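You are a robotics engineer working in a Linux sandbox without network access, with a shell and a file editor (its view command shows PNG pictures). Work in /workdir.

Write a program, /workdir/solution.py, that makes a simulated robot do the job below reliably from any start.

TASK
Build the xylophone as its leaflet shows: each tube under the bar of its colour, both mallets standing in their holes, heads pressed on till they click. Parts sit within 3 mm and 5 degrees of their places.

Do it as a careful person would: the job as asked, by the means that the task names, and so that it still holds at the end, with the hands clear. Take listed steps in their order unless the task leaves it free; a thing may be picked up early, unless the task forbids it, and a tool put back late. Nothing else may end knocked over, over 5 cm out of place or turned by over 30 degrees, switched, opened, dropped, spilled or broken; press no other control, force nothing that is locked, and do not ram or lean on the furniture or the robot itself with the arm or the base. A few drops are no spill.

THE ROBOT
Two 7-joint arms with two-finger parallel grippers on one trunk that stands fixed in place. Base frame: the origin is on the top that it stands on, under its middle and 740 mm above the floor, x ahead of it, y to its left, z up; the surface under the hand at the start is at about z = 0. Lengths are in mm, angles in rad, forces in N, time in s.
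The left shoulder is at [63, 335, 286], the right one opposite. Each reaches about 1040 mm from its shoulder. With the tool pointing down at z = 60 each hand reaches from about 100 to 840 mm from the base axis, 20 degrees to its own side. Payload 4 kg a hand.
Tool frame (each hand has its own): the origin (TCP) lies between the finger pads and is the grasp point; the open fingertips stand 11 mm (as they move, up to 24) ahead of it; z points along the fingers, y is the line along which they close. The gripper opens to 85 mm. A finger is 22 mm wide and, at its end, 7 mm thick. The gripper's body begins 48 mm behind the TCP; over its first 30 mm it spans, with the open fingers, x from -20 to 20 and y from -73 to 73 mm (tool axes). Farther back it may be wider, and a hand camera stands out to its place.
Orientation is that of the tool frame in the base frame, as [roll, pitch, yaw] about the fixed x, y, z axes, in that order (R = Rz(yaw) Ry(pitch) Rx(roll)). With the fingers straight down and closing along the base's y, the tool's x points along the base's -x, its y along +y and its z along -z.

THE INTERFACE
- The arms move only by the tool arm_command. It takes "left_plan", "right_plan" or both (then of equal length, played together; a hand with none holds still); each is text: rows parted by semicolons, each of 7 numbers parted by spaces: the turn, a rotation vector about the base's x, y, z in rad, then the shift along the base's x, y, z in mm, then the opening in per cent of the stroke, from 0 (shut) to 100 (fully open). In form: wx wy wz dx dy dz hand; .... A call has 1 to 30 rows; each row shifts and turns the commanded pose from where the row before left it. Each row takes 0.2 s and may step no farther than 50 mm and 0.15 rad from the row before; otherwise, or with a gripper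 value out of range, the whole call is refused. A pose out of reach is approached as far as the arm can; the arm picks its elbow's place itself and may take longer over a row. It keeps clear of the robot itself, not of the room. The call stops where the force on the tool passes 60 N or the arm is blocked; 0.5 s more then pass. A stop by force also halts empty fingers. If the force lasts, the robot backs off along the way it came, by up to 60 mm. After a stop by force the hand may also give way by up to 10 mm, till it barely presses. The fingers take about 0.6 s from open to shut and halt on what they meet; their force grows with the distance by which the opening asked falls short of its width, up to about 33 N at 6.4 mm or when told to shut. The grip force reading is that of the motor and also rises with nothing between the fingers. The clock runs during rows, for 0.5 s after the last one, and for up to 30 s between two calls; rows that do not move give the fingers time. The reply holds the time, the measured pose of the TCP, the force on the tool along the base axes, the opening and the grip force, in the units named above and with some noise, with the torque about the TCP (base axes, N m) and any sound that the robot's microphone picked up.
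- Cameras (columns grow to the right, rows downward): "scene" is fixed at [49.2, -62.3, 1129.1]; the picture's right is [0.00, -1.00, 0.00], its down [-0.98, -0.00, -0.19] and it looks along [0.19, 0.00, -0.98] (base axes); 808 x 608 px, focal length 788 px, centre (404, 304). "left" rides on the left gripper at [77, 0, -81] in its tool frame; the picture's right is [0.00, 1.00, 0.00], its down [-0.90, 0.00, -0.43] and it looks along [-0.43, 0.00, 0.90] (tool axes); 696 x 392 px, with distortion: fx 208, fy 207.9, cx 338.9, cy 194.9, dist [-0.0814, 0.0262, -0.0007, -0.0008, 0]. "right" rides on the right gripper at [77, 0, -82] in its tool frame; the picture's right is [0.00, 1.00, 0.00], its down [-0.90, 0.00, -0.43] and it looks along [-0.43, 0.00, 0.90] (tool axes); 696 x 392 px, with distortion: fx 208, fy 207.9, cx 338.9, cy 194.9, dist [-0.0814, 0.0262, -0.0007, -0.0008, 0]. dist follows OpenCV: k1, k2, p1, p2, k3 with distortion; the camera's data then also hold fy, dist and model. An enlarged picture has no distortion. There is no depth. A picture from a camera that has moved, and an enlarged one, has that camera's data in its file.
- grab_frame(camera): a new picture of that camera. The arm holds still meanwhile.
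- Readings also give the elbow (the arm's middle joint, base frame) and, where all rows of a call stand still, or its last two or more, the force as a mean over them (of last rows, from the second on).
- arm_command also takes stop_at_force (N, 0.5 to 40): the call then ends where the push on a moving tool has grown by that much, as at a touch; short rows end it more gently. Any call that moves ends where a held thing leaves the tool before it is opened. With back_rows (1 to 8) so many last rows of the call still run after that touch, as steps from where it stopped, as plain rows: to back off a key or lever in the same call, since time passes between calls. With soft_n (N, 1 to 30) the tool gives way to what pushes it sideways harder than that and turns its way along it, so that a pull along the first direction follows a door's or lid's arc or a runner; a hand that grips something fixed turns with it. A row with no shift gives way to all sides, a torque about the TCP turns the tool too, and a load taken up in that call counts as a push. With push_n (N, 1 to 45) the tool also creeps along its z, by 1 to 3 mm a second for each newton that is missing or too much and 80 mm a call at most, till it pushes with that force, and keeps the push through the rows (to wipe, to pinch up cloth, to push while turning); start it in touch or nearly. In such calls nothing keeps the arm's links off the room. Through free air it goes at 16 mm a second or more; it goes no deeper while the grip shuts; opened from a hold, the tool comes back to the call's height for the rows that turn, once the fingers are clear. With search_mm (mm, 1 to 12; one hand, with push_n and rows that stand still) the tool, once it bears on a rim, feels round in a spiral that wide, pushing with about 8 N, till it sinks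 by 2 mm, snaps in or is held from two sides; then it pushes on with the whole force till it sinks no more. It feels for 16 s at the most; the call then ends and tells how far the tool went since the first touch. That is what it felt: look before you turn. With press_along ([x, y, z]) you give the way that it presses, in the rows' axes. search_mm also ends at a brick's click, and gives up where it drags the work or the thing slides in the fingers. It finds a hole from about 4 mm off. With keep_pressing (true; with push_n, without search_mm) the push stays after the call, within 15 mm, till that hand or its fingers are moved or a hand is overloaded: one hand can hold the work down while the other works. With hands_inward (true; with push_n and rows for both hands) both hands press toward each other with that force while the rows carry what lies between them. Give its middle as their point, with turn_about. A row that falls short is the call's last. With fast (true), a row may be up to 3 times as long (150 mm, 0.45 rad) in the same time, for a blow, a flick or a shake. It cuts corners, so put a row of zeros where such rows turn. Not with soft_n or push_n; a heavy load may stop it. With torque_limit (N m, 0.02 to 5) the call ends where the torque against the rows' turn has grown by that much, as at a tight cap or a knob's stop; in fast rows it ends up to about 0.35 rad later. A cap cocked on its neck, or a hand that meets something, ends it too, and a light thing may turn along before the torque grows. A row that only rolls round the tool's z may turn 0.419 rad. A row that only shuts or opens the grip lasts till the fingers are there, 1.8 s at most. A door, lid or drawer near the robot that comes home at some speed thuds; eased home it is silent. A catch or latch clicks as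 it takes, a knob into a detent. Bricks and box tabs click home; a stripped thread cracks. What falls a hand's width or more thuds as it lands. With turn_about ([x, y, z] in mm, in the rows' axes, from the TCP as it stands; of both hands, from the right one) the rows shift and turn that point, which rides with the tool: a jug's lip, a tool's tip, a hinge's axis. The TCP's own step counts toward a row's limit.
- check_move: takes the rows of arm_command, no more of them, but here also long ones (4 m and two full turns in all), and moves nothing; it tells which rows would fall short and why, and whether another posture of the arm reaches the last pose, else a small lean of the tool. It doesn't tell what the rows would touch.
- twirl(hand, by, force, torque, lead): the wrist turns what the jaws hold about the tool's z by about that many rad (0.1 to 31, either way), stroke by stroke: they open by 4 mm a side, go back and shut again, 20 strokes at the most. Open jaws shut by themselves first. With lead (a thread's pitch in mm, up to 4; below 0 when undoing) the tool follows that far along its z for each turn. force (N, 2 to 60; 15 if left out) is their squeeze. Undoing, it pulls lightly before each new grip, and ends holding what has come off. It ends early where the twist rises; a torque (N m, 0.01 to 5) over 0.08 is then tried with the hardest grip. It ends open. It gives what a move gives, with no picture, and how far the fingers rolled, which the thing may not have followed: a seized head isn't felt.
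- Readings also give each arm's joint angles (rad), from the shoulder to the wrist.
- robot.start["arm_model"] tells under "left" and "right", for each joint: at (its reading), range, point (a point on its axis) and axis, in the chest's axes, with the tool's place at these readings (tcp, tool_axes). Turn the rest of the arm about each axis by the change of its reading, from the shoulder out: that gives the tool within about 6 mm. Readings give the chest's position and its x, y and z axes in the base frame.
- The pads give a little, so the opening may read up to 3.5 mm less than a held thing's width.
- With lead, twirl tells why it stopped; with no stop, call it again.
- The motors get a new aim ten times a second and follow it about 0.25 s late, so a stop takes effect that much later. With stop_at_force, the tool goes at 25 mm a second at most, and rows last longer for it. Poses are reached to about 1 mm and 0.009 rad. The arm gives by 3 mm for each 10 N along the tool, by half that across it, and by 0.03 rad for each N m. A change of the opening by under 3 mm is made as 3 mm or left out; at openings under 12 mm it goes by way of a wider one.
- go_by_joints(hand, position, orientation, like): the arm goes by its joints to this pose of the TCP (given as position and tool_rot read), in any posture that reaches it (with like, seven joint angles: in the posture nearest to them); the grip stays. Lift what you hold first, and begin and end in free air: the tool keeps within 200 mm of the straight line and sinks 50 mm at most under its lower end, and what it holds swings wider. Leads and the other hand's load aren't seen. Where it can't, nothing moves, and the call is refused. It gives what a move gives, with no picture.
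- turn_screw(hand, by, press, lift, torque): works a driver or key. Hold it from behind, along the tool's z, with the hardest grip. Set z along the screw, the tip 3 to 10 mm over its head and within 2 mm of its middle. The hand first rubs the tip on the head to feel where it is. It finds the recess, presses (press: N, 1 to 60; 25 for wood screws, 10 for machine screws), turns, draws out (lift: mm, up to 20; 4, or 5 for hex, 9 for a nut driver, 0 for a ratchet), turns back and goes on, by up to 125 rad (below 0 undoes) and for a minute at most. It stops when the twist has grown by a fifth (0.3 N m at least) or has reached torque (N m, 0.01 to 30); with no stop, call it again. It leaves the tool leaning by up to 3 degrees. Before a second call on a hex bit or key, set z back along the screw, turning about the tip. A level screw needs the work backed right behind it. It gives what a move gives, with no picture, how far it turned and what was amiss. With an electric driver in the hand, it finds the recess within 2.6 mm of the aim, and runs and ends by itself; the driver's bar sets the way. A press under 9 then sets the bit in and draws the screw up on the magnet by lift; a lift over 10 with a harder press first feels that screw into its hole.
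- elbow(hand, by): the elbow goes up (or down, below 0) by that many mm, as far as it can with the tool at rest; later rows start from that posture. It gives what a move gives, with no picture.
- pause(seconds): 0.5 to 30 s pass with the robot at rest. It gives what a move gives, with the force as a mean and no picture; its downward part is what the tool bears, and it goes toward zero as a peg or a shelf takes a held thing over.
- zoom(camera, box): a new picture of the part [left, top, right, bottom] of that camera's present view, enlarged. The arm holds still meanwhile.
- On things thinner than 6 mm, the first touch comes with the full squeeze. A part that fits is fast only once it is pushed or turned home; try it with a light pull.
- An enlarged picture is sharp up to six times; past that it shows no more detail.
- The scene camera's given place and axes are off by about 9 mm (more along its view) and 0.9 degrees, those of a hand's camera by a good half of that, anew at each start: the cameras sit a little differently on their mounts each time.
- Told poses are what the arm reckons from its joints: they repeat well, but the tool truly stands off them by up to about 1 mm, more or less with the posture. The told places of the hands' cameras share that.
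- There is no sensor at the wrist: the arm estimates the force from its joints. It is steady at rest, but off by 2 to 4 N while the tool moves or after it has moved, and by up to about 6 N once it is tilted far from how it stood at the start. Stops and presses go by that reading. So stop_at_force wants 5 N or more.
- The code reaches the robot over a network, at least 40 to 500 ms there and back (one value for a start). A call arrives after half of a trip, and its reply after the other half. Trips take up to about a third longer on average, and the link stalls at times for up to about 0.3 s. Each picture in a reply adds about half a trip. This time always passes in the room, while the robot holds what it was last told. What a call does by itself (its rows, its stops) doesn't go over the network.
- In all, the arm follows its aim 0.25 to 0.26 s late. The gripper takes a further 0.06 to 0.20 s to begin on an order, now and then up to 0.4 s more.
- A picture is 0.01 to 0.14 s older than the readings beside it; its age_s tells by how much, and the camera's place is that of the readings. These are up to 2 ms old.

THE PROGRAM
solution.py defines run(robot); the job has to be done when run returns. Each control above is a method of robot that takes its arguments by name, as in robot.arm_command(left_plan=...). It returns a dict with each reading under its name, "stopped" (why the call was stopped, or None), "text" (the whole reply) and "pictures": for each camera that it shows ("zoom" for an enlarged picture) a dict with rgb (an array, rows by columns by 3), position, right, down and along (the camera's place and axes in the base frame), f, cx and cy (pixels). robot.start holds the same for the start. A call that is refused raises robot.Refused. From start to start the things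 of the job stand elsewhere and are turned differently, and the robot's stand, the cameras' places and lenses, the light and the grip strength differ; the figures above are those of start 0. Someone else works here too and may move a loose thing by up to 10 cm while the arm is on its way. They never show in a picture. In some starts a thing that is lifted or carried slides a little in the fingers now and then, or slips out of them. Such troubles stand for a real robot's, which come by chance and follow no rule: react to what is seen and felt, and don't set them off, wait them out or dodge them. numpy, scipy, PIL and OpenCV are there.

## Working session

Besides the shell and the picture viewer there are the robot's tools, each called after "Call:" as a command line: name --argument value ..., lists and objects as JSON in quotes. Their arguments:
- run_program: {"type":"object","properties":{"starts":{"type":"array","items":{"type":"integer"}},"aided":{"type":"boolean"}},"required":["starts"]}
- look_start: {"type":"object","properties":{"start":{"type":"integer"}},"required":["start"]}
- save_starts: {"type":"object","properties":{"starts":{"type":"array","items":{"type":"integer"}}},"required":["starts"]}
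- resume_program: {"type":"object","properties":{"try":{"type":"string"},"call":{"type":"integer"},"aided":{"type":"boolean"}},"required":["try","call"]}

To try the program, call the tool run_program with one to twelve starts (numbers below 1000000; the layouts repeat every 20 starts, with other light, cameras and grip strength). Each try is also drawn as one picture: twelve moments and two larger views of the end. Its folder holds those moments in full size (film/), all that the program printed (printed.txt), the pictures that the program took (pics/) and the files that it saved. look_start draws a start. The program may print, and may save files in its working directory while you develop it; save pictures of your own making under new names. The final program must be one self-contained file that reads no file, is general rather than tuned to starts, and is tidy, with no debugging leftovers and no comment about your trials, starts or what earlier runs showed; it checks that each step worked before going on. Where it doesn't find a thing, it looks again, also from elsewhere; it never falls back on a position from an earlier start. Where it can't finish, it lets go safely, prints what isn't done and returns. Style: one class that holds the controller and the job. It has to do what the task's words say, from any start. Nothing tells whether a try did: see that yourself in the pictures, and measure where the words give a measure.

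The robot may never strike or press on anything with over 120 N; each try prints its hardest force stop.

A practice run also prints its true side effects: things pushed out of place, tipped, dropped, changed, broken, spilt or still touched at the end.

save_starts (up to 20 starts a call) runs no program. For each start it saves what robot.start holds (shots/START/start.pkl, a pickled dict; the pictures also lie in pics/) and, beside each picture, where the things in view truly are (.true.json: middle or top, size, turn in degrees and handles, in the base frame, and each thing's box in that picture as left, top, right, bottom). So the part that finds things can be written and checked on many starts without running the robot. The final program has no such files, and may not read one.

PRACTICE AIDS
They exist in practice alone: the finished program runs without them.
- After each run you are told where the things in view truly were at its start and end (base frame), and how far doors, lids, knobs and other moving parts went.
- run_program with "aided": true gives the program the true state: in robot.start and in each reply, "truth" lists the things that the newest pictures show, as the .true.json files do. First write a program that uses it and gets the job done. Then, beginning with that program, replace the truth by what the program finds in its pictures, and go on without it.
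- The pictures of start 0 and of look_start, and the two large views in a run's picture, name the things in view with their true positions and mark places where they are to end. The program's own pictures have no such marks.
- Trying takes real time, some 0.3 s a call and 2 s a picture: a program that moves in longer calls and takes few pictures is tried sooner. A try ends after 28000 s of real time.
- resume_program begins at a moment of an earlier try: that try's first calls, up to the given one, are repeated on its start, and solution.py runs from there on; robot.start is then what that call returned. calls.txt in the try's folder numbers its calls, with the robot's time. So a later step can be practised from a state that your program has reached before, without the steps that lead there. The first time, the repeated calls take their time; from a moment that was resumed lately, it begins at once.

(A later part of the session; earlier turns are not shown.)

```bash
cd /workdir && cat src/a_geometry.py src/b_models.py
```

```text
"""Builds the xylophone of the leaflet: tubes, bars, mallet sticks, mallet heads.

Each thing has a model of convex solids and flat outlines. The same models serve to find the
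things in the hand cameras' pictures, to measure a part between the fingers, and to draw the
height map on which grips and ways are checked. A step that goes wrong raises RuntimeError;
the job then looks again and plans anew from what it sees.

Lengths are in mm, forces in N and angles in rad, and a pose is a 4 x 4 matrix.
"""
from functools import lru_cache
from itertools import chain, product
from types import SimpleNamespace as Record

import cv2
import numpy as np
from scipy.linalg import block_diag
from scipy.ndimage import map_coordinates, maximum_filter1d, uniform_filter
from scipy.optimize import least_squares
from scipy.spatial import ConvexHull
from scipy.spatial.transform import Rotation

DEG = np.pi / 180
UP = np.array([0.0, 0.0, 1.0])
HANDS = ("left", "right")


# ---------------------------------------------------------------- geometry

def pose(position=(0, 0, 0), turn=(0, 0, 0)):
    """The pose at a position that is turned by a rotation vector."""
    result = np.eye(4)
    result[:3, :3] = cv2.Rodrigues(np.array(turn, float))[0]
    result[:3, 3] = position
    return result


def pose_from_axes(position, x, y, z):
    result = pose(position)
    result[:3, :3] = Rotation.from_matrix(np.column_stack([x, y, z])).as_matrix()
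    return result


def inverse(frame):
    return np.linalg.inv(frame)


def apply(frame, points):
    return np.asarray(points, float) @ frame[:3, :3].T + frame[:3, 3]


def raised(frame, height):
    return pose(height * UP) @ frame


def at_height(frame, height):
    return raised(frame, height - frame[2, 3])


def drawn_back(tool, distance):
    """A tool pose moved upward, but not along the line on which the fingers close."""
    return pose(distance * unit(UP - tool[2, 1] * tool[:3, 1])) @ tool


def difference(start, end):
    """The turn and the shift, in base axes, that lead from one pose to another."""
    turn = Rotation.from_matrix(end[:3, :3] @ start[:3, :3].T).as_rotvec()
    return np.r_[turn, end[:3, 3] - start[:3, 3]]


def alike(first, second, shift, turn=0.3):
    """Whether two poses differ by less than a shift and a turn."""
    step = difference(first, second)
    return np.linalg.norm(step[:3]) < turn and np.linalg.norm(step[3:]) < shift


def nudged(frame, step, pivot=None):
    """The pose turned about a pivot (by default its origin) and shifted, in base axes."""
    pivot = frame[:3, 3] if pivot is None else pivot
    return pose(pivot + step[3:], step[:3]) @ pose(-pivot) @ frame


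def yaw_of(frame):
    return np.arctan2(frame[1, 0], frame[0, 0])


def levelled(frame):
    """A pose set level on the table."""
    return pose(frame[:3, 3] * (1, 1, 0), yaw_of(frame) * UP)


def unit(vector):
    return vector / np.linalg.norm(vector, axis=-1, keepdims=True)


def downward(position, yaw, pitch=0.0):
    """A tool pose with the fingers down and the camera on the side given by yaw."""
    return pose(position, yaw * UP) @ pose(turn=(np.pi, 0, 0)) @ pose(turn=(0, pitch, 0))


def direction(angle):
    """The level direction at an angle from the x axis."""
    return np.array([np.cos(angle), np.sin(angle), 0])


def circle(radius, centre=(0, 0, 0), count=48):
    angles = np.linspace(0, 2 * np.pi, count, endpoint=False)
    return radius * np.column_stack([np.cos(angles), np.sin(angles), 0 * angles]) + centre


def lathe(*profile, count=48):
    """The corners of a solid that is round about z, from pairs of radius and height."""
    return np.vstack([circle(radius, (0, 0, z), count) for radius, z in profile])


def block(xs, ys, zs):
    return np.array(list(product(xs, ys, zs)), float)


def prism(xs, corners):
    """The corners of a solid that runs along x, from its section in y and z."""
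    return np.array([(x, y, z) for x in xs for y, z in corners], float)


def skin(solids, spacing):
    """Points spread over the surface of convex solids."""
    points = []
    for solid in solids:
        for a, b, c in solid[ConvexHull(solid).simplices]:
            count = int(np.linalg.norm([a - b, b - c, c - a], axis=1).max() / spacing) + 1
            i, j = np.triu_indices(count + 1)
            points.append(a + np.outer(i, b - a) / count + np.outer(j - i, c - a) / count)
    points = np.vstack(points)
    corners = np.vstack(solids)
    kept = np.unique(np.round(points / (0.6 * spacing)), axis=0, return_index=True)[1]
    return np.vstack([points[kept], corners])


# ---------------------------------------------------------------- the hand and the arm

STROKE = 85.0
PAD_HALF_WIDTH = 11.0
WRIST = (0, 0, -310)


def finger_tip(gap):
    """How far the fingertips stand ahead of the TCP at an opening."""
    return np.sqrt(57.5 ** 2 - (gap / 2 - 5.5) ** 2) - 33.0


@lru_cache(maxsize=None)
def finger_solids(gap):
    """Both fingers with their linkages at an opening, in the tool's frame."""
    y, tip = gap / 2, finger_tip(gap)
    knuckle = -88 + 0.3 * (STROKE - gap)
    side = [
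        block((-11, 11), (y, y + 7.5), (tip - 38, tip)),
        prism((-9, 9), [(y + 5, tip - 5), (y + 12.5, tip - 6), (y + 32, tip - 47),
                        (y + 2, tip - 47)]),
        prism((-15, 15), [(y + 21, tip - 45), (y + 33, tip - 48), (69, knuckle),
                          (64, knuckle - 8), (30, -88)]),
        prism((-20, 20), [(y + 1, tip - 38), (y + 14, tip - 40), (20, -80), (6, -78)]),
    ]
    return side + [solid * (1, -1, 1) for solid in side]


CAMERA_SECTION = [(60, -87), (84, -75), (101, -106), (77, -119), (35, -126), (35, -112)]
HAND_BODY = [
    prism((-20, 20), [(-22, -47), (22, -47), (43, -78), (-43, -78), (38, -95), (-38, -95)]),
    lathe((30, -84), (40, -96), (42, -240), (56, -265), (56, -360), count=12),
    block((-59, -30), (-19, 19), (-118, -75)),
    prism((-17, 17), CAMERA_SECTION)[:, [1, 0, 2]],
    block((25, 73), (-47, 47), (-168, -134)),
]
BODY_POINTS = skin(HAND_BODY, 9)
TRUNK = lathe((40, 0), (40, 345), count=12)
ARM_POST = lathe((56, 0), (56, 345), count=16)


@lru_cache(maxsize=None)
def finger_points(gap):
    return skin(finger_solids(gap), 5)


def hand_points(gap):
    return np.vstack([finger_points(gap), BODY_POINTS])


def read_arm(start, hand):
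    """The arm's joints in the base frame, from the model that the robot gives."""
    model = start["arm_model"][hand]
    chest = pose_from_axes(start["chest position"], *start["chest axes"])
    return Record(at=np.array(model["at"]), range=np.array(model["range"]),
                  points=apply(chest, model["point"]),
                  axes=unit(np.array(model["axis"]) @ chest[:3, :3].T),
                  tool=chest @ pose_from_axes(model["tcp"], *model["tool_axes"]))


def forward(arm, angles):
    """The tool's pose, and each joint's point and axis, at these joint angles."""
    link, points, axes = np.eye(4), [], []
    for point, axis, angle in zip(arm.points, arm.axes, angles - arm.at):
        points.append(apply(link, point))
        axes.append(link[:3, :3] @ axis)
        joint = pose(point, angle * axis)
        joint[:3, 3] -= joint[:3, :3] @ point
        link = link @ joint
    return link @ arm.tool, np.array(points), np.array(axes)


def posture(arm, target):
    """Joint angles that reach a pose with the elbow up and clear of the other arm, or None."""
    wrist = apply(target, WRIST) - arm.points[1]
    from_other = apply(target, [WRIST, (0, 0, -150)])[:, :2] - arm.points[1, :2] * (1, -1)
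    if not 265 < np.linalg.norm(wrist) < 722 or np.linalg.norm(from_other, axis=1).min() < 215:
        return None
    heading = np.arctan2(wrist[1], wrist[0]) * arm.axes[0, 2]
    free = [0, 1, 3, 4, 5, 6]
    for swivel in (0, 0.5, -0.5, 1, -1):
        angles = np.array([heading + swivel, 0.4, swivel, 1.6, 0, 1.1, 0])
        for _ in range(25):
            tool, points, axes = forward(arm, angles)
            error = difference(tool, target) / (1, 1, 1, 300, 300, 300)
            if np.abs(error).max() < 2e-3:
                break
            slopes = np.hstack([axes, np.cross(axes, tool[:3, 3] - points) / 300])[free]
            step = np.linalg.solve(slopes @ slopes.T + 2e-3 * np.eye(6), slopes @ error)
            angles[free] += step * min(1, 0.8 / np.abs(step).max())
        else:
            continue
        if np.cos(angles[4]) < -0.5:
            angles[4:] = angles[4] + np.pi, -angles[5], angles[6] + np.pi
        angles = (angles + np.pi) % (2 * np.pi) - np.pi
        spare = np.minimum(angles - arm.range[:, 0], arm.range[:, 1] - angles)
        if (spare > (0.2, 0.1, 0.1, 0.04, 0.2, 0.06, 0.15)).all() and points[3, 2] > 340:
            return angles
    return None


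# ---------------------------------------------------------------- the things
#
# Besides its solids and marks, the model of a part has:
#   width   its thickness between the pads in the usual grip
#   waists  other places to hold it if it is round, each as height and thickness
#   feet    the points that have to meet its seat
#   entry   how far it must sink unhindered to count as having found its seat
#   drops   heights over its seat at which it may be let go

NOTES = ("red", "orange", "yellow", "green", "blue")
TUBE_HEIGHTS = (75, 66, 58, 48, 42)
BAR_LENGTHS = (190, 179, 168, 157, 146)
RING_PLACES = (105, 63, 21, -21, -63)
MALLET_HOLES = ((32, -115), (-32, -115))
PIN_SHARE = 0.276
PLATE_TOP, RAIL_TOP, PIN_TOP = 76.0, 94.0, 113.0
COLLAR, BAR_THICKNESS, HEAD_HEIGHT = 12.0, 12.0, 23.0
STICK_LENGTH, HANDLE_LENGTH = 170.0, 70.0
HOLE_DEPTH, SOCKET_DEPTH = 45.0, 13.5
REST_TOP, NOTCH_HEIGHT, NOTCH_SPACING = 21.0, 19.0, 48.0


def solid(points, colour=None):
    return Record(points=points, colour=colour)


def mark(points, colour=None, outside=False):
    """A flat outline, anticlockwise as it is seen, and the colour that it bounds."""
    normal = unit(np.cross(*np.diff(points[:3], axis=0)))
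    return Record(points=points, colour=colour, outside=outside, normal=normal)


def tube_model(colour, height):
    neck = height - COLLAR
    return Record(
        kind="tube", colour=colour, height=height, width=30.0,
        waists=[(height - COLLAR / 2, 30.0), (10, 24.6)],
        feet=[(0, 0, 0)], entry=4.0, drops=(0, 4, 9, 15),
        solids=[solid(lathe((13.9, neck), (14.7, neck + 1), (14.7, height - 1), (13.9, height))),
                solid(lathe((10.8, 0), (12.3, 2), (12.3, neck)))],
        marks=[mark(circle(10.9, (0, 0, height)), "dark")])


def bar_model(colour, length):
    top = BAR_THICKNESS
    holes = [(side * PIN_SHARE * length, 0, top) for side in (-1, 1)]
    return Record(
        kind="bar", colour=colour, length=length, width=28.0,
        feet=holes, entry=2.2, drops=(0, 3, 6),
        solids=[solid(block((-length / 2, length / 2), (-14, 14), (0, top)), "rosewood")],
        marks=[mark(circle(8, (0, 0, top)), colour)] + [mark(circle(2.8, hole)) for hole in holes])


def stick_model():
    end = STICK_LENGTH
    return Record(
        kind="stick", colour="black", length=end, width=7.0, waists=[(HANDLE_LENGTH - 13, 10.7)],
        feet=[(0, 0, 0)], entry=4.0, drops=(0, 8),
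        solids=[solid(lathe((4, 0), (5.35, 2), (5.35, HANDLE_LENGTH)), "black"),
                solid(lathe((3.25, HANDLE_LENGTH), (3.25, end - 2), (2.3, end)))],
        marks=[])


def head_model():
    top = HEAD_HEIGHT
    return Record(
        kind="head", colour="white", height=top, width=25.0, waists=[(10, 25.0)],
        feet=[(0, 0, 0)], entry=3.0, drops=(0,),
        solids=[solid(lathe((11, 0), (12.5, 2), (12.5, top - 3), (10, top)))],
        marks=[mark(circle(3.5)[::-1], "dark"), mark(circle(11.8, (0, 0, top - 1)), "white")])


def frame_model():
    solids = [solid(block((-65, 65), (-135, 135), (0, PLATE_TOP)), "beech")]
    marks = [mark(circle(6.25, (x, y, PLATE_TOP)), "dark") for x, y in MALLET_HOLES]
    for colour, y in zip(NOTES, RING_PLACES):
        marks += [mark(circle(19, (0, y, PLATE_TOP)), colour),
                  mark(circle(14.66, (0, y, PLATE_TOP)), colour, outside=True)]
    for side in (-1, 1):
        pins = np.array([(side * PIN_SHARE * length, y, 0)
                         for length, y in zip(BAR_LENGTHS, RING_PLACES)])
        along = unit(pins[0] - pins[-1])
        across = 5.5 * np.cross(along, UP)
        first, last = pins[0] + 20 * along, pins[-1] - 20 * along
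        strip = np.array([first + across, first - across, last - across, last + across])
        marks.append(mark(strip + RAIL_TOP * UP, "black"))
        solids.append(solid(np.vstack([strip + PLATE_TOP * UP, strip + RAIL_TOP * UP])))
        solids += [solid(lathe((2.5, RAIL_TOP), (2.5, PIN_TOP), count=8) + pin) for pin in pins]
    return Record(kind="frame", solids=solids, marks=marks)


def rest_model():
    """The stand on which the sticks are laid out, along its x axis."""
    beams = [solid(block((x - 5, x + 5), (-42, 42), (0, REST_TOP))) for x in (-52, 52)]
    return Record(kind="rest", solids=[solid(block((-60, 60), (-42, 42), (0, 5)))] + beams)


def leaflet_model():
    """The leaning sheet, with its origin in the middle of its foot."""
    sheet = np.array([(x, y, z) for x, z in ((0, 2), (193, 265)) for y in (-210, 210)], float)
    return Record(kind="leaflet", solids=[solid(sheet, "white")], marks=[])


FRAME, REST, LEAFLET = frame_model(), rest_model(), leaflet_model()
LEAFLET_STEPS = [block((x, 200), (-210, 210), (0, 1.37 * (x + 8))) for x in range(0, 193, 8)]
NOTCHES = [pose((-STICK_LENGTH / 2, side * NOTCH_SPACING / 2, NOTCH_HEIGHT), (0, 90 * DEG, 0))
           for side in (-1, 1)]


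def kit():
    """The parts, step by step of the leaflet, each with its seat and how deep it goes in there.

    A seat is a pose in the frame's own axes. A head's base is the stick that is to bear it.
    """
    def part(name, model, seat, depth, base=None):
        return Record(name=name, model=model, seat=pose(seat), depth=depth, base=base, pose=None,
                      last_seen=None, seated=False, failures=[], setbacks=0, searches=0)

    tubes = [part(f"{colour} tube", tube_model(colour, height),
                  (0, y, PLATE_TOP + COLLAR - height), height - COLLAR)
             for colour, height, y in zip(NOTES, TUBE_HEIGHTS, RING_PLACES)]
    bars = [part(f"{colour} bar", bar_model(colour, length), (0, y, RAIL_TOP), PIN_TOP - RAIL_TOP)
            for colour, length, y in zip(NOTES, BAR_LENGTHS, RING_PLACES)]
    stick, head = stick_model(), head_model()
    sticks = [part(f"{order} stick", stick, (x, y, PLATE_TOP - HOLE_DEPTH), HOLE_DEPTH)
              for order, (x, y) in zip(("first", "second"), MALLET_HOLES)]
    heads = [part(base.name.replace("stick", "head"), head,
                  apply(base.seat, (0, 0, STICK_LENGTH - SOCKET_DEPTH)), SOCKET_DEPTH, base)
             for base in sticks]
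    return tubes[::-1], bars[::-1], sticks, heads


def frame_under(bars):
    """The frame as it looks with these bars on it: their dots show instead of the rings."""
    dots = [mark(apply(bar.seat, bar.model.marks[0].points), bar.model.colour) for bar in bars]
    rest = [part for part in FRAME.marks if all(part.colour != dot.colour for dot in dots)]
    return Record(kind="frame", solids=FRAME.solids, marks=dots + rest)


def slender(model):
    return model.kind in ("bar", "stick")


def placed_solids(model, placed):
    return [apply(placed, part.points) for part in model.solids]


def middle_of(model, placed):
    """The middle of a part's first solid."""
    return apply(placed, model.solids[0].points.mean(axis=0))
```

```bash
cd /workdir && cat src/c_vision.py src/d_map.py src/d_search.py
```

```text
# ---------------------------------------------------------------- pictures

TABLE_TINT = (0.13, 0.25)

# Each colour is a region in r = log(R/G), y = log(G/B) and the log of the relative
# brightness v; its terms are all positive inside the region.
COLOUR_RULES = {
    "red": lambda r, y, v: (r - 0.42, 0.3 * r - y, y + 0.2),
    "orange": lambda r, y, v: (r - 0.36, r - 0.22 - 0.4 * np.minimum(y, 0.95), y - 0.1 - 0.35 * r),
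    "yellow": lambda r, y, v: (y - 0.35 - r, r + 0.1, y - 0.46, 0.55 - r),
    "green": lambda r, y, v: (-0.1 - r, y),
    "blue": lambda r, y, v: (0.1 - r, -0.22 - y),
    "rosewood": lambda r, y, v: (r - y + 0.02, r - 0.06, y + 0.25),
    "beech": lambda r, y, v: (r - 0.23, y - 0.6 * r, 0.35 + r - y),
    "black": lambda r, y, v: (0.14 - r + 0.3 * np.maximum(-v - 0.8, 0), r + 0.3,
                              0.16 - y + 0.3 * np.maximum(-v - 0.8, 0), y + 0.35, (-0.3 - v) / 3),
    "white": lambda r, y, v: (0.2 - 0.5 * r - y, 0.16 - r, r + 0.15, y + 0.2, (v + 0.8) / 3),
}


def tints(image):
    """For each pixel log(R/G), log(G/B) and the log of the brightness."""
    logs = np.log(cv2.GaussianBlur(image, (0, 0), 1.0) + 6)
    return logs[..., 0] - logs[..., 1], logs[..., 1] - logs[..., 2], logs.mean(axis=2)


def colour_cast(views):
    """How far a camera shifts the tints, judged by the commonest one: the table's."""
    samples = np.hstack([np.reshape(tints(view.image[::4, ::4])[:2], (2, -1)) for view in views]).T
    mode = np.median(samples, axis=0)
    for radius in (0.15, 0.1, 0.06, 0.06):
        mode = np.median(samples[np.linalg.norm(samples - mode, axis=1) < radius], axis=0)
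    return mode - TABLE_TINT


def make_view(picture, lens, tool, gap):
    """A picture with its camera's corrected pose and a mask of what the fingers leave free."""
    view = Record(image=cv2.GaussianBlur(picture["rgb"].astype(np.float32), (0, 0), 0.7),
                  tool=tool, camera=tool @ lens.mount, lens=lens, likeness={},
                  focal=picture["f"], middle=np.array([picture["cx"], picture["cy"]]) - 0.5)
    view.free = np.zeros(view.image.shape[:2], np.float32)
    view.free[3:-3, 3:-3] = 1
    hand = finger_solids(round(gap)) + [HAND_BODY[0] - 5 * UP]
    return masked(view, [apply(view.tool, points) for points in hand])


def masked(view, solids):
    """The view without what these solids hide."""
    free = view.free.copy()
    for points in solids:
        hull = cv2.convexHull(project(view, points).astype(np.int32))
        cv2.fillConvexPoly(free, hull, 0)
        cv2.polylines(free, [hull], True, 0, int(view.focal / 40))
    return Record(**{**vars(view), "free": free})


def project(view, points):
    """The pixels at which a view shows these points."""
    seen = (points - view.camera[:3, 3]) @ view.camera[:3, :3]
    return view.focal * seen[..., :2] / np.maximum(seen[..., 2:], 5) + view.middle


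def on_level(view, pixels, height):
    """Where the rays through these pixels meet a level plane."""
    rays = np.insert((pixels - view.middle) / view.focal, 2, 1, axis=-1) @ view.camera[:3, :3].T
    eye = view.camera[:3, 3]
    return eye + rays * (height - eye[2]) / np.minimum(rays[..., 2:], -0.05)


def sample(image, pixels):
    """An image's values at a list or a grid of pixels, and 0 beyond its border."""
    if not pixels.size:
        return np.zeros(pixels.shape[:-1] + image.shape[2:])
    grid = np.atleast_3d(pixels.T).T.astype(np.float32) if pixels.ndim == 2 else pixels
    values = cv2.remap(image, grid.astype(np.float32), None, cv2.INTER_LINEAR)
    return values.reshape(pixels.shape[:-1] + image.shape[2:])


def likeness(view, colour):
    """For each pixel, from 0 to 1, how well it has a colour; glare may cut off orange's red."""
    if colour not in view.likeness:
        r, y, v = tints(view.image)
        v = v - np.percentile(v[::4, ::4], 65)
        if colour == "dark":
            values = -v / 1.4
        else:
            r, y = r - view.lens.cast[0], y - view.lens.cast[1]
            reds = [r, r + 0.22 * (view.image[..., 0] > 246)] if colour == "orange" else [r]
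            margins = [np.min(COLOUR_RULES[colour](red, y, v), axis=0) for red in reds]
            values = 0.5 + 0.5 * np.tanh(np.max(margins, axis=0) / 0.07)
        view.likeness[colour] = values.astype(np.float32)
    return view.likeness[colour]


def facing(view, placed, flat):
    """Whether a mark is turned far enough toward the camera to show its colour."""
    eye = apply(inverse(placed), view.camera[:3, 3])
    return unit(eye - flat.points.mean(axis=0)) @ flat.normal > 0.25


def within(polygon, pixels):
    """Which pixels lie in a convex polygon or just beside it."""
    sides = np.roll(polygon, -1, axis=0) - polygon
    offsets = pixels[:, None] - polygon
    left = sides[:, 0] * offsets[..., 1] - sides[:, 1] * offsets[..., 0]
    return (left > -1.5 * np.linalg.norm(sides, axis=1)).all(axis=1)


def trace(view, placed, corners):
    """Points spread evenly round a loop as a view shows it, with their pixels and normals."""
    corners = np.vstack([corners, corners[:1]])
    steps = np.diff(project(view, apply(placed, corners)), axis=0)
    way = np.r_[0, np.cumsum(np.linalg.norm(steps, axis=1) + 1e-6)]
    count = int(np.clip(way[-1] / 6, 12, 160))
    at = np.interp((np.arange(count) + 0.5) * way[-1] / count, way, np.arange(len(way)))
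    edge = at.astype(int)
    points = corners[edge] + (at - edge)[:, None] * (corners[edge + 1] - corners[edge])
    return points, project(view, apply(placed, points)), unit(steps[edge][:, ::-1] * (1, -1) + 1e-9)


def contour(view, model, placed, heights=None):
    """Points on the model's edges that a view should show, with outward normals in pixels."""
    drawn = [piece for piece in model.solids if model.kind != "frame" or piece.colour]
    shapes = [project(view, apply(placed, piece.points)).astype(np.float32) for piece in drawn]
    orders = [cv2.convexHull(shape, returnPoints=False).ravel() for shape in shapes]
    loops = [(piece.points[order], piece.colour, 1, piece) for piece, order in zip(drawn, orders)]
    loops += [(flat.points, flat.colour, 1 if flat.outside else -1, None)
              for flat in model.marks if facing(view, placed, flat)]
    found = []
    for loop, (corners, colour, sense, owner) in enumerate(loops):
        points, pixels, normals = trace(view, placed, corners)
        kept = np.ones(len(points), bool)
        for piece, shape, order in zip(drawn, shapes, orders):
            if owner is not None and piece is not owner:
                kept &= ~within(shape[order], pixels)
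        weight = (0.5 if not colour else 1 if owner else 1.5) / np.sqrt(len(points))
        found.append([points[kept], pixels[kept], sense * normals[kept],
                      *(np.full(kept.sum(), value) for value in (colour or "", weight, loop))])
    points, pixels, normals, colours, weights, loops = map(np.concatenate, zip(*found))
    shown = sample(view.free, pixels) > 0.99
    if heights is not None:
        shown &= in_sight(heights, apply(placed, points), view.camera[:3, 3])
    return Record(points=points[shown], pixels=pixels[shown], normals=normals[shown],
                  colours=colours[shown], weights=weights[shown], loops=loops[shown],
                  share=weights[shown].sum() / (weights.sum() + 1e-9))


def across(edges, offsets):
    """For each edge point, the pixels at these offsets along its normal."""
    return edges.pixels[:, None] + edges.normals[:, None] * np.asarray(offsets)[:, None]


def colour_profiles(view, edges, offsets):
    """For each edge point, the likeness of its own colour along its normal."""
    lines = across(edges, offsets)
    profiles = np.zeros(lines.shape[:2])
    for colour in set(edges.colours) - {""}:
        own = edges.colours == colour
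        profiles[own] = sample(likeness(view, colour), lines[own])
    return profiles


def find_edges(view, edges, reach, by_colour=False, by_contrast=True):
    """For each edge point, the offset in pixels of the picture's edge, and its strength."""
    offsets = np.linspace(-reach, reach, 2 * int(max(reach / 1.2, 6)) + 1)
    inner, outer = (sample(view.image, across(edges, offsets + side)) for side in (-1, 1))
    steps = np.linalg.norm(inner - outer, axis=2) / (np.linalg.norm(inner + outer, axis=2) + 150)
    steps *= 33 * by_contrast
    if by_colour:
        inner, outer = (colour_profiles(view, edges, offsets + side) for side in (-2, 2))
        steps = np.where(edges.colours[:, None] == "", steps, 2 * (inner - outer))
    steps *= sample(view.free, across(edges, offsets))
    nearness = np.exp(-0.5 * (offsets / reach) ** 2)
    best = np.argmax(steps * nearness, axis=1).clip(1, len(offsets) - 2)
    before, peak, after = (steps[np.arange(len(best)), best + k] for k in (-1, 0, 1))
    bend = np.minimum(before - 2 * peak + after, -1e-6)
    gaps = offsets[best] + np.clip(0.5 * (before - after) / bend, -1, 1) * (offsets[1] - offsets[0])
    return gaps, np.clip(peak - 0.25, 0, 1) * (np.abs(gaps) < 0.95 * reach)


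def robust_step(slopes, gaps, weights, drift):
    """The step that closes most gaps, with little heed to outliers, and holds a drift in check."""
    step = np.zeros(slopes.shape[1])
    pull = np.r_[drift, step[len(drift):]]
    for tolerance in (1, 0.5, 0.3, 0.2):
        trusted = slopes.T * 3 * weights / (1 + ((gaps - slopes @ step) / tolerance) ** 2)
        step = np.linalg.solve(trusted @ slopes + np.eye(len(step)), trusted @ gaps - pull)
    return step[:len(drift)]


def fit(views, model, guess, spread, reach, heights=None, axes=None):
    """The pose at which a model's edges lie on those of the pictures.

    The guess may be off by `spread`: three turns and three shifts in the frame `axes`.
    Edges are sought up to `reach` mm from it, first by colour and at last by contrast.
    Each outline may also swell or shrink a little, as blur and shadows make it do.
    """
    def pose_at(state):
        return axes @ pose(state[3:], state[:3]) @ offset

    axes = pose(guess[:3, 3]) if axes is None else axes
    offset, spread, state = inverse(axes) @ guess, np.asarray(spread, float), np.zeros(6)
    scales = [view.focal / np.linalg.norm(guess[:3, 3] - view.camera[:3, 3]) for view in views]
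    for stage in (reach, reach, reach / 2, reach / 4, 0, 0):
        slopes, swells, gaps, weights = [], [], [], []
        for view, scale in zip(views, scales):
            edges = contour(view, model, pose_at(state), heights)
            if len(edges.points) < 8:
                continue
            width = max(stage * scale, 4) if stage else max(0.8 * scale, 3)
            gap, strength = find_edges(view, edges, width, stage > 0, stage < 3)
            moved = [project(view, apply(pose_at(near), edges.points))
                     for near in state + 1e-4 * np.eye(6)]
            slopes.append(((moved - edges.pixels) * edges.normals).sum(axis=2).T / 1e-4 / width)
            membership = edges.loops[:, None] == np.unique(edges.loops)
            swells.append(membership * (0.5 + 0.15 * scale) / width)
            gaps.append(gap / width)
            weights.append(strength)
        if not gaps:
            break
        slopes = np.hstack([np.vstack(slopes) * spread, block_diag(*swells)])
        state += spread * robust_step(slopes, np.hstack(gaps), np.hstack(weights), state / spread)
    return pose_at(state)


def agreement(view, model, placed, heights=None):
    """How well a picture bears out a pose (0 to 1), and what share of the edges it can show."""
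    edges = contour(view, model, placed, heights)
    if len(edges.points) < 12:
        return 0.0, 0.0
    depth = max(2.5, 1.2 * view.focal / np.linalg.norm(placed[:3, 3] - view.camera[:3, 3]))
    inside, outside = colour_profiles(view, edges, (-depth, depth)).T
    gap, strength = find_edges(view, edges, depth + 1)
    sharp = strength * (np.abs(gap) < 0.7 * depth)
    step = np.clip((inside - outside) / 0.45, -1, 1)
    scores = np.where(edges.colours == "", sharp, 0.6 * step + 0.4 * sharp * (step > -0.2))
    score, dot = np.average(scores, weights=edges.weights), edges.loops == 1
    if model.kind == "bar" and dot.sum() > 8:
        score = min(score, 0.15 + 2 * scores[dot].mean())
    return float(score), edges.share


# ---------------------------------------------------------------- the height map

MAP_CORNER = np.array([-350.0, -1200.0])
MAP_SHAPE = (2200, 1400)


def height_map(solids, margin=0):
    """The height of the highest solid over each square millimetre, widened by a margin."""
    heights = np.zeros(MAP_SHAPE, np.float32)
    for points in sorted(solids, key=lambda points: points[:, 2].max()):
        hull = cv2.convexHull(np.round(points[:, :2] - MAP_CORNER).astype(np.int32))
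        top = float(points[:, 2].max())
        cv2.fillConvexPoly(heights, hull, top)
        if margin:
            cv2.polylines(heights, [hull], True, top, 2 * margin)
    return heights


def height_under(heights, points):
    cells = np.round(points[..., :2] - MAP_CORNER).astype(int)
    return heights[cells[..., 1].clip(0, MAP_SHAPE[0] - 1), cells[..., 0].clip(0, MAP_SHAPE[1] - 1)]


def headroom(heights, points):
    """The least height of these points over the map."""
    return float((points[:, 2] - height_under(heights, points)).min())


def in_sight(heights, points, eye):
    """Which points nothing on the map hides from the eye."""
    rays = points[:, None] + unit(eye - points)[:, None] * np.geomspace(4, 220, 64)[:, None]
    return (rays[..., 2] > height_under(heights, rays) - 1).all(axis=1)


# ---------------------------------------------------------------- finding things

STRAY = 150.0  # how far from where it was seen a part may turn up unnoticed
CELL = 5.0     # of the grid in which a fallen part is sought


def distance(part, point):
    """How far over the table a part is from a point; a lost part may have strayed to anywhere."""
    if part.pose is None:
        return STRAY
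    return np.linalg.norm((middle_of(part.model, part.pose) - point)[:2])


def blobs(view, colour, area, height):
    """The middles, on a level plane, of the patches of a colour whose area is in a range."""
    middles = []
    for threshold in (0.4, 0.85):
        mask = ((likeness(view, colour) > threshold) & (view.free > 0)).astype(np.uint8)
        _, _, sizes, pixels = cv2.connectedComponentsWithStats(mask)
        for size, pixel in zip(sizes[1:, cv2.CC_STAT_AREA], pixels[1:]):
            middle = on_level(view, pixel, height)
            depth = (middle - view.camera[:3, 3]) @ view.camera[:3, 2]
            if (area[0] < size * (depth / view.focal) ** 2 < area[1]
                    and all(np.linalg.norm(middle - other) > 5 for other in middles)):
                middles.append(middle)
    return middles


def frame_guesses(view):
    """Frame poses at which two coloured patches are rings, or the dots of bars over them."""
    for height in (PLATE_TOP, RAIL_TOP + BAR_THICKNESS):
        patches = [(place, middle) for colour, place in zip(NOTES, RING_PLACES)
                   for middle in blobs(view, colour, (70, 1100), height)]
        for (first, start), (second, end) in product(patches, patches):
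            span = first - second
            if span > 50 and abs(np.linalg.norm(start - end) / span - 1) < 0.08:
                along = unit(start - end)
                origin = (start - first * along) * (1, 1, 0)
                yield pose_from_axes(origin, np.cross(along, UP), along, UP)


def resting(model):
    """How a part is laid out: the pose that has a patch of it over the origin, and that patch."""
    def way(point, height, colour, area, turn=(0, 0, 0)):
        return Record(pose=pose(height * UP, turn) @ pose(-point), height=height, colour=colour,
                      area=area, spread=(1e-4, 1e-4, 0.3 if slender(model) else 1e-4, 25, 25, 0.2))

    if model.kind == "bar":
        return way(BAR_THICKNESS * UP, BAR_THICKNESS, model.colour, (60, 400))
    if model.kind == "stick":
        return way(HANDLE_LENGTH / 2 * UP, NOTCH_HEIGHT, "black", (350, 1400), (0, 90 * DEG, 0))
    colour, least = ("dark", 80) if model.kind == "tube" else ("white", 200)
    return way(model.height * UP, model.height, colour, (least, 900))


def at_rest(model, placed):
    """Whether a part is as it was laid out, rather than as it may be after a fall."""
    usual = resting(model).pose
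    slopes = np.arccos(np.clip([placed[2, 2], usual[2, 2]], -1, 1))
    heights = [middle_of(model, frame)[2] for frame in (placed, usual)]
    return np.ptp(slopes) < (0.1 if model.kind == "stick" else 0.05) and np.ptp(heights) < 3.5


def core(piece):
    """Points well inside a solid or a mark."""
    middle = piece.points.mean(axis=0)
    points = piece.points[::1 + len(piece.points) // 24]
    return np.vstack([middle + share * (points - middle) for share in (0.3, 0.55, 0.8)])


def fill(view, colour, points, weights=1.0):
    """How little a picture lacks a colour at a set of points, or at each of several sets."""
    pixels = project(view, points)
    weights = weights * sample(view.free, pixels)
    lack = (1 - sample(likeness(view, colour), pixels)) * weights
    return 1 - lack.sum(axis=-1) / (weights.sum(axis=-1) + 0.1)


def cover(view, model, placed, heights=None):
    """How well a part's main solid and its coloured marks are filled with their colours."""
    shown = [flat for flat in model.marks
             if flat.colour == model.colour and facing(view, placed, flat)]
    fills = []
    for piece in [model.solids[0], *shown]:
        points = apply(placed, core(piece))
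        weights = 1.0 if heights is None else in_sight(heights, points, view.camera[:3, 3])
        fills.append(fill(view, piece.colour or model.colour, points, weights))
    return float(min(fills))


def support(views, model, placed, heights):
    """How well pictures bear out a part's edges and colours, and what share they can show."""
    scores, shares = np.transpose([agreement(view, model, placed, heights) for view in views])
    covers = np.array([cover(view, model, placed, heights) for view in views])
    return np.average(scores * np.minimum(1, covers / 0.65), weights=shares + 1e-6), shares.max()


def sightings(view, model, heights):
    """The poses at which a picture may show a part at rest, each with its support."""
    way, found = resting(model), []
    for middle in blobs(view, way.colour, way.area, way.height):
        if not in_sight(heights, middle[None], view.camera[:3, 3])[0]:
            continue
        yaws = np.arange(0, 180, 7.5) * DEG if slender(model) else (0,)
        best = max((pose(middle * (1, 1, 0), yaw * UP) for yaw in yaws),
                   key=lambda option: cover(view, model, option @ way.pose))
        if cover(view, model, best @ way.pose) < 0.3:
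            continue
        for turn in (0, np.pi) if model.kind == "stick" else (0,):
            placed = fit([view], model, best @ pose(turn=turn * UP) @ way.pose, way.spread, 10,
                         heights, pose(middle))
            found.append((*support([view], model, placed, heights), placed))
    return found


def evidence(views, colours, points, known, heights):
    """How many pictures show a colour at each point that the known solids do not account for,
    less those that lack it there."""
    shown, votes = [], np.zeros(points.shape[:-1])
    for view in views:
        like = np.max([likeness(view, colour) for colour in colours], axis=0)
        worth = np.where(like > 0.4, masked(view, known).free, -1) * view.free
        shown.append(sample(worth, project(view, points)))
    some = np.max(shown, axis=0) > 0
    for view, worth in zip(views, shown):
        worth[some] *= in_sight(heights, points[some], view.camera[:3, 3])
        votes += worth
    return votes


def rods(votes, points, length, width):
    """Poses whose x axis, over a length, runs through the cells of a grid that have most votes."""
    cloud = points[votes > 1.5]
    if len(cloud) < 20:
        return []
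    generator = np.random.default_rng(0)
    middles, others = cloud[generator.integers(len(cloud), size=(2, 40000))]
    spans = np.linalg.norm(others - middles, axis=1)
    near = (spans > 0.25 * length) & (spans < length)
    axes = unit(others[near] - middles[near])
    middles = middles[near] + axes * generator.uniform(0, 0.6 * length, (len(axes), 1))
    line = middles[:, None] + axes[:, None] * np.linspace(-0.47, 0.47, 20)[:, None] * length
    cells = np.moveaxis(line - points[0, 0, 0], -1, 0) / CELL
    blurred = uniform_filter(votes, 3 if width > 3 * CELL else 1)
    sums = map_coordinates(blurred, cells, order=1, cval=-1).mean(axis=1)
    found = []
    while len(found) < 7 and sums.max(initial=0) > 0.3:
        best = np.argmax(sums)
        side = unit(np.cross(UP, axes[best]) + 1e-6)
        found.append(pose_from_axes(middles[best], axes[best], side, np.cross(axes[best], side)))
        close = np.linalg.norm(middles - middles[best], axis=1) < 22
        sums[close & (np.abs(axes @ axes[best]) > 0.985)] = 0
    return found


def tumble_guesses(model, body, rod):
    """The poses to try for a part whose main body lies along a rod, or in its middle if short."""
    if model.kind == "bar":
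        turns = [(roll, 0, 0) for roll in range(0, 360, 45)]
    elif model.kind == "stick":
        turns = [(0, -90, 0), (0, 90, 0)]
    else:
        turns = [(0, 0, 0), (180, 0, 0), *circle(90, count=12), *circle(45, count=6)]
        rod = pose(rod[:3, 3])
    middle = pose(-body.points.mean(axis=0))
    return [rod @ pose(turn=np.multiply(turn, DEG)) @ middle for turn in turns]


def marking(views, model, placed):
    """How far the pictures speak for or against the mark that tells which way up a part is."""
    alone = Record(kind="mark", solids=[], marks=model.marks[:1])
    scores = [agreement(view, alone, placed)
              for view in views for flat in alone.marks if facing(view, placed, flat)]
    return max((score - 0.35 for score, share in scores if share > 0.5), default=0)


def tumbles(views, model, spot, known, heights):
    """The poses near a spot at which pictures from several sides may show a fallen part."""
    body = model.solids[0 if model.kind != "tube" else 1]
    colours = {model.colour, body.colour or model.colour}
    if model.kind == "tube":
        solids = [solid(piece.points, model.colour) for piece in model.solids]
        model = Record(**{**vars(model), "solids": solids})
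    grid = np.mgrid[-220:220:CELL, -220:220:CELL, CELL / 2:170:CELL]
    points = np.moveaxis(grid, 0, -1) + spot * (1, 1, 0)
    votes = evidence(views, colours, points.reshape(-1, *points.shape[2:]), known, heights)
    votes = votes.reshape(points.shape[:-1]) * (points[..., 2] > height_under(heights, points) + 2)
    votes[points[..., 0] < 0] = -1
    shell = skin([piece.points for piece in model.solids], 6)
    spread = (0.04, 0.15, 0.15, 12, 8, 8) if slender(model) else (0.2, 0.2, 0.2, 8, 8, 8)
    for rod in rods(votes, points, np.ptp(body.points, axis=0).max(), model.width):
        for placed in tumble_guesses(model, body, rod):
            for reach in (12, 5, 3):
                placed = fit(views, model, placed, spread, reach, heights, rod)
            score, share = support(views, model, placed, heights)
            fresh = evidence(views, colours, apply(placed, core(body))[None], known, heights).mean()
            afloat = abs(headroom(heights, apply(placed, shell)))
            if score > 0.4 and share > 0.4 and fresh > 0.3 and afloat < 25:
                doubt = 0.015 * np.clip(afloat - 4, 0, 10)
                yield score + 0.35 * marking(views, model, placed) - doubt, placed


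def attitudes(views, model, middle, heights):
    """The ways in which a head may stand or lie at a place, each scored picture by picture."""
    spread = (1e-4, 1e-4, 0.01, 3, 3, 2)
    for turn in ((0, 0, 0), (180, 0, 0), *circle(90, count=36)):
        guess = pose(middle, np.multiply(turn, DEG)) @ pose(-middle_of(model, pose()))
        fits = [fit([view], model, guess, spread, 5, heights, pose(middle)) for view in views]
        scores, shares = np.transpose([agreement(view, model, placed, heights)
                                       for view, placed in zip(views, fits)])
        socket = max(marking([view], model, placed) for view, placed in zip(views, fits))
        yield np.average(scores, weights=shares + 1e-6) + 0.35 * socket, guess


def slides(view, model, guess, axes):
    """The poses of a held part, each with its score, if it has or has not slid about the axes."""
    starts = [(0, 0, (0.01, 1e-4, 0.01, 0.02, 0.7, 0.02), 2, 0)]
    doubt = -0.02 if slender(model) else 0.08
    if model.kind == "head":
        starts += [(shift, 0, (0.01, 0.01, 0.01, 2, 0.7, 2), 4 if shift else 8,
                    doubt + 0.02 * abs(shift)) for shift in (0, 3, -3)]
    else:
        starts += [(0, tilt, (0.01, 0.06, 0.01, 2, 0.7, 2), 8, doubt + 0.4 * abs(tilt))
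                   for tilt in (0, 0.12, -0.12, 0.25, -0.25)]
    for shift, tilt, spread, reach, penalty in starts:
        slid = axes @ pose((shift, 0, 0), (0, tilt, 0)) @ inverse(axes) @ guess
        placed = fit([view], model, slid, spread, reach, axes=axes)
        yield agreement(view, model, placed)[0] - penalty, placed


def best_of(found):
    """The highest of some pairs of score and pose; the pose is None if there are none."""
    return max(found, key=lambda item: item[0], default=(0.0, None))


def on_table(model, placed, gap=3):
    """A part's pose, set on the table if it comes as near to it as the gap."""
    lowest = np.vstack(placed_solids(model, placed))[:, 2].min()
    return raised(placed, -lowest) if lowest < gap else placed
```

```bash
cd /workdir && cat src/e_paths.py; cat ed.py
```

```text
# ---------------------------------------------------------------- ways

def tilt_and_spin(tool):
    """A tool pose's orientation as a spin about the vertical, followed by a tilt."""
    axis = np.cross(-UP, tool[:3, 2])
    tilt = axis / np.sinc(np.arccos(np.clip(-tool[2, 2], -1, 1)) / np.pi)
    return tilt, yaw_of(pose(turn=-tilt) @ tool)


def sweep(shoulder, start, end, wrist_turn):
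    """Poses from start to end that keep off the shoulder, the last joint turning as given."""
    wrists = [apply(tool, (0, 0, -150)) - shoulder for tool in (start, end)]
    (first_tilt, first_spin), (last_tilt, last_spin) = tilt_and_spin(start), tilt_and_spin(end)
    swing = np.linalg.norm([*(last_tilt - first_tilt), wrist_turn])
    count = int(min(max(np.linalg.norm(wrists[1] - wrists[0]) / 40, swing / 0.26), 24)) + 1
    line = np.linspace(*wrists, count + 1)
    radii = np.linalg.norm(line[:, :2], axis=1, keepdims=True)
    line[:, :2] *= np.maximum(1, min(radii[0], radii[-1], 320) / radii)
    headings = np.unwrap(np.arctan2(line[:, 1], line[:, 0]))
    twist = last_spin - first_spin - (headings[-1] - headings[0])
    twist -= 2 * np.pi * np.round((twist + wrist_turn) / (2 * np.pi))
    spins = first_spin + headings - headings[0] + np.linspace(0, twist, count + 1)
    tilts = np.linspace(first_tilt, last_tilt, count + 1)
    return [pose(shoulder + wrist, tilt) @ downward((0, 0, 0), spin) @ pose((0, 0, 150))
            for wrist, tilt, spin in zip(line, tilts, spins)]


def plan_rows(poses, gap, stride=46.0, turn=0.14):
    """The rows of an arm plan that leads through these poses in steps no longer than given."""
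    rows = []
    for start, end in zip(poses, poses[1:]):
        step = difference(start, end)
        count = int(max(np.linalg.norm(step[:3]) / turn, np.linalg.norm(step[3:]) / stride)) + 1
        numbers = np.r_[step / count, np.clip(100 * gap / STROKE, 0, 100)]
        rows += [" ".join(f"{number:.5f}" for number in numbers)] * count
    return rows


# ---------------------------------------------------------------- the hand cameras

def zoom_box(lens, tool, points):
    """The box in a hand camera's picture that holds these points."""
    seen = apply(inverse(tool @ lens.mount), points)
    slopes = seen[:, :2] / np.maximum(seen[:, 2:], 0.5 * np.linalg.norm(seen, axis=1)[:, None])
    squares = (slopes ** 2).sum(axis=1, keepdims=True)
    pixels = lens.middle + lens.focal * slopes * (1 + lens.bend[0] * squares
                                                  + lens.bend[1] * squares ** 2)
    low, high = pixels.min(axis=0), pixels.max(axis=0)
    half = lens.size / 2 * np.clip(((high - low) / lens.size).max(), 0.18, 0.6)
    middle = np.clip((low + high) / 2, half + 2, lens.size - half - 2)
    return np.r_[middle - half, middle + half].astype(int).tolist()


def read_lens(picture, tool):
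    """A hand camera's data as the robot gives them; `sure` tells that its mount was measured."""
    camera = pose_from_axes(*(picture[key] for key in ("position", "right", "down", "along")))
    return Record(mount=inverse(tool) @ camera, cast=(0, 0), sure=False,
                  focal=picture["f"], middle=np.array([picture["cx"], picture["cy"]]),
                  bend=picture["dist"], size=np.array(picture["rgb"].shape[1::-1]))


def mount_correction(views, frames):
    """The camera's offset on its mount that makes one level frame of those seen in the views."""
    points = np.vstack([part.points[::6] for part in FRAME.marks])
    targets = [project(view, apply(frame, points)) for view, frame in zip(views, frames)]
    shown = [sample(view.free, pixels) > 0.5 for view, pixels in zip(views, targets)]

    def errors(state):
        world = apply(pose((*state[6:8], 0), state[8] * UP) @ levelled(frames[0]), points)
        gaps = []
        for view, target, kept in zip(views, targets, shown):
            trial = Record(camera=view.camera @ pose(state[3:6], state[:3]), focal=view.focal,
                           middle=view.middle)
            scale = np.linalg.norm(world.mean(axis=0) - view.camera[:3, 3]) / view.focal
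            gap = (project(trial, world) - target)[kept]
            gaps.append(gap.ravel() * scale / np.sqrt(len(gap)))
        return np.r_[np.concatenate(gaps), 10 * state[:3], 0.02 * state[3:6]]

    result = least_squares(errors, np.zeros(9), x_scale="jac")
    return pose(result.x[3:6], result.x[:3]), np.sqrt(2 * result.cost / len(views))


# ---------------------------------------------------------------- grips

MARGINS = (0, 2, 5, 9)                    # room between the hand and other things
CROWDING_COSTS = (np.inf, 7.0, 1.5, 0.5)  # what a grip costs that leaves less


def grip_at(point, bite, pitch, width, cost):
    """A grip, pitched by some degrees, whose fingertips reach past a point by the bite."""
    tool = downward(point, 0, pitch * DEG) @ pose((0, 0, bite - finger_tip(width)))
    return Record(pose=tool, width=width, cost=cost)


def bar_grips(model):
    """The ways to hold a bar, from each of its four long faces."""
    end, found = model.length / 2 - 12, []
    for quarter, x, pitch in product(range(4), (0, 30, -30, 55, -55, end, -end),
                                     (0, -20, 20, -40, 40, -55, 55)):
        width, height = (model.width, BAR_THICKNESS)[::(-1) ** quarter]
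        z = height / 2 - 9 + 6 * np.cos(pitch * DEG) + PAD_HALF_WIDTH * abs(np.sin(pitch * DEG))
        cost = abs(x) / 70 + (abs(pitch) + max(pitch, 0)) / 50 + 1.5 * (pitch > 20)
        grip = grip_at((x, 0, z), 6, pitch, width, cost)
        grip.pose = pose(BAR_THICKNESS / 2 * UP, (quarter * 90 * DEG, 0, 0)) @ grip.pose
        found.append(grip)
    return found


def round_grips(model):
    """The ways to hold a round part: from its upper end, or from all sides where it has fallen."""
    if model.kind == "stick":
        found = [grip_at(z * UP, 5, pitch, model.width, abs(z - 105) / 30 + abs(pitch + 45) / 20)
                 for z in (105, 95, 115) for pitch in (-45, -55, -35, -65, -75, -90)]
    else:
        bite = 7.0 if model.kind == "tube" else 9.0
        found = [grip_at((model.height - 5) * UP, bite, pitch, model.width,
                         abs(pitch) / 40 + max(pitch, 0) / 20)
                 for pitch in (0, -12, 12, -25, 25, -40, 40, -55)]
        found.append(grip_at((model.height - 8) * UP, 4, -55, model.width, 2))
    return found + [grip_at(z * UP, 4.3, side * pitch, width, 3) for z, width in model.waists
                    for side in (-1, 1) for pitch in (70, 90, 115, 135)]


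def grips(model):
    """The ways to hold a part, best first: the tool's pose in the part's frame, width and cost."""
    found = bar_grips(model) if model.kind == "bar" else round_grips(model)
    return sorted(found, key=lambda grip: grip.cost)


def tipped(model):
    """Poses in which a fallen part can be let go, so that it ends as laid out or nearer to that."""
    if model.kind == "bar":
        end, side = model.length / 2, model.width / 2
        ways = [((-end, 0, 0), (0, -slope, 0)) for slope in (0, 45, 55, 65)]
        ways += [((0, -side, 0), (45, 0, 0)), ((0, 0, 0), (90, 0, 0)), ((0, 0, 0), (180, 0, 0))]
    else:
        ways = [(model.height / 2 * UP, turn) for turn in ((0, 0, 0), *circle(90, count=8))]
    return [on_table(model, pose(edge, np.multiply(turn, DEG)) @ pose(np.negative(edge)), np.inf)
            for edge, turn in ways]


def spins(model):
    """The turns about its own z axis that leave a part as it is."""
    angles = range(0, 360, 180 if model.kind == "bar" else 15)
    return [pose(turn=angle * DEG * UP) for angle in angles]


def crowding(maps, tool, gaps):
    """What it costs to have the hand at a pose, by how near it comes to other things."""
    points = apply(tool, np.vstack([hand_points(round(gaps[0]))]
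                                   + [finger_points(round(gap)) for gap in gaps[1:]]))
    points[:, 2] -= 0.06 * np.maximum(np.linalg.norm(points - tool[:3, 3], axis=1) - 35, 0)
    for heights, cost in zip(maps, CROWDING_COSTS):
        if headroom(heights, points) < 0.8:
            return cost
    return 0.0


def strain(arm, tool):
    """What it costs an arm to have its tool at a pose, by its reach and the turn of its wrist."""
    x, y, z = apply(tool, WRIST) - arm.points[1]
    twist = np.angle(np.exp(1j * (tilt_and_spin(tool)[1] - np.arctan2(y, x))))
    reach = np.linalg.norm((x, y, z))
    return 0.08 * twist ** 2 + (max(reach - 600, 360 - reach, 0) / 100) ** 2


def mistrust(part, tool):
    """What a tool pose costs for being like those with which the work on a part went wrong."""
    return 2.5 * sum(alike(tool, failure.tool, 25) for failure in part.failures)


def cheapest(arm, options, height, tries=14):
    """Of the options for a tool pose, the cheapest that the arm reaches, also higher up."""
    costs = [option.cost + strain(arm, option.tool) for option in options]
    for index in np.argsort(costs)[:tries]:
        tool = options[index].tool
        if np.isfinite(costs[index]) and all(
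                posture(arm, raised(tool, lift)) is not None for lift in (0, height)):
            return Record(**{**vars(options[index]), "cost": costs[index]})
    return None


def width_held(model, gap):
    """The width of a part that fits an opening best, as a bar may roll between the closing pads."""
    return min((grip.width for grip in grips(model)), key=lambda width: abs(width - gap))


def centred(model, grip, width):
    """A grip as it is once the closing pads have squared the part up between them."""
    part = inverse(grip)
    if model.kind == "bar":
        wrong = part[:3, 1 if width == model.width else 2]
        right = np.array([0, np.copysign(1, wrong[1]), 0])
    else:
        wrong, right = part[:3, 2], unit(part[:3, 2] * (1, 0, 1))
    turn = np.cross(wrong, right) / np.sinc(np.arccos(min(wrong @ right, 1)) / np.pi)
    axis = part[:3, 0 if model.kind == "bar" else 2]
    middle = middle_of(model, part)
    held = middle + axis * ((18 * UP - middle) @ axis)
    return inverse(nudged(part, np.r_[turn, 0, -held[1], 0], held))
def sub(f,a,b):
    s=open(f).read();assert a in s,(f,a);open(f,'w').write(s.replace(a,b,1))
def between(f,a,b,new):
    s=open(f).read();i=s.index(a);j=s.index(b,i) if b else len(s);open(f,'w').write(s[:i]+new+s[j:])
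G,M,C,H,S,P,J=['src/'+n+'.py' for n in 'a_geometry b_models c_vision d_map d_search e_paths f_job'.split()]
```

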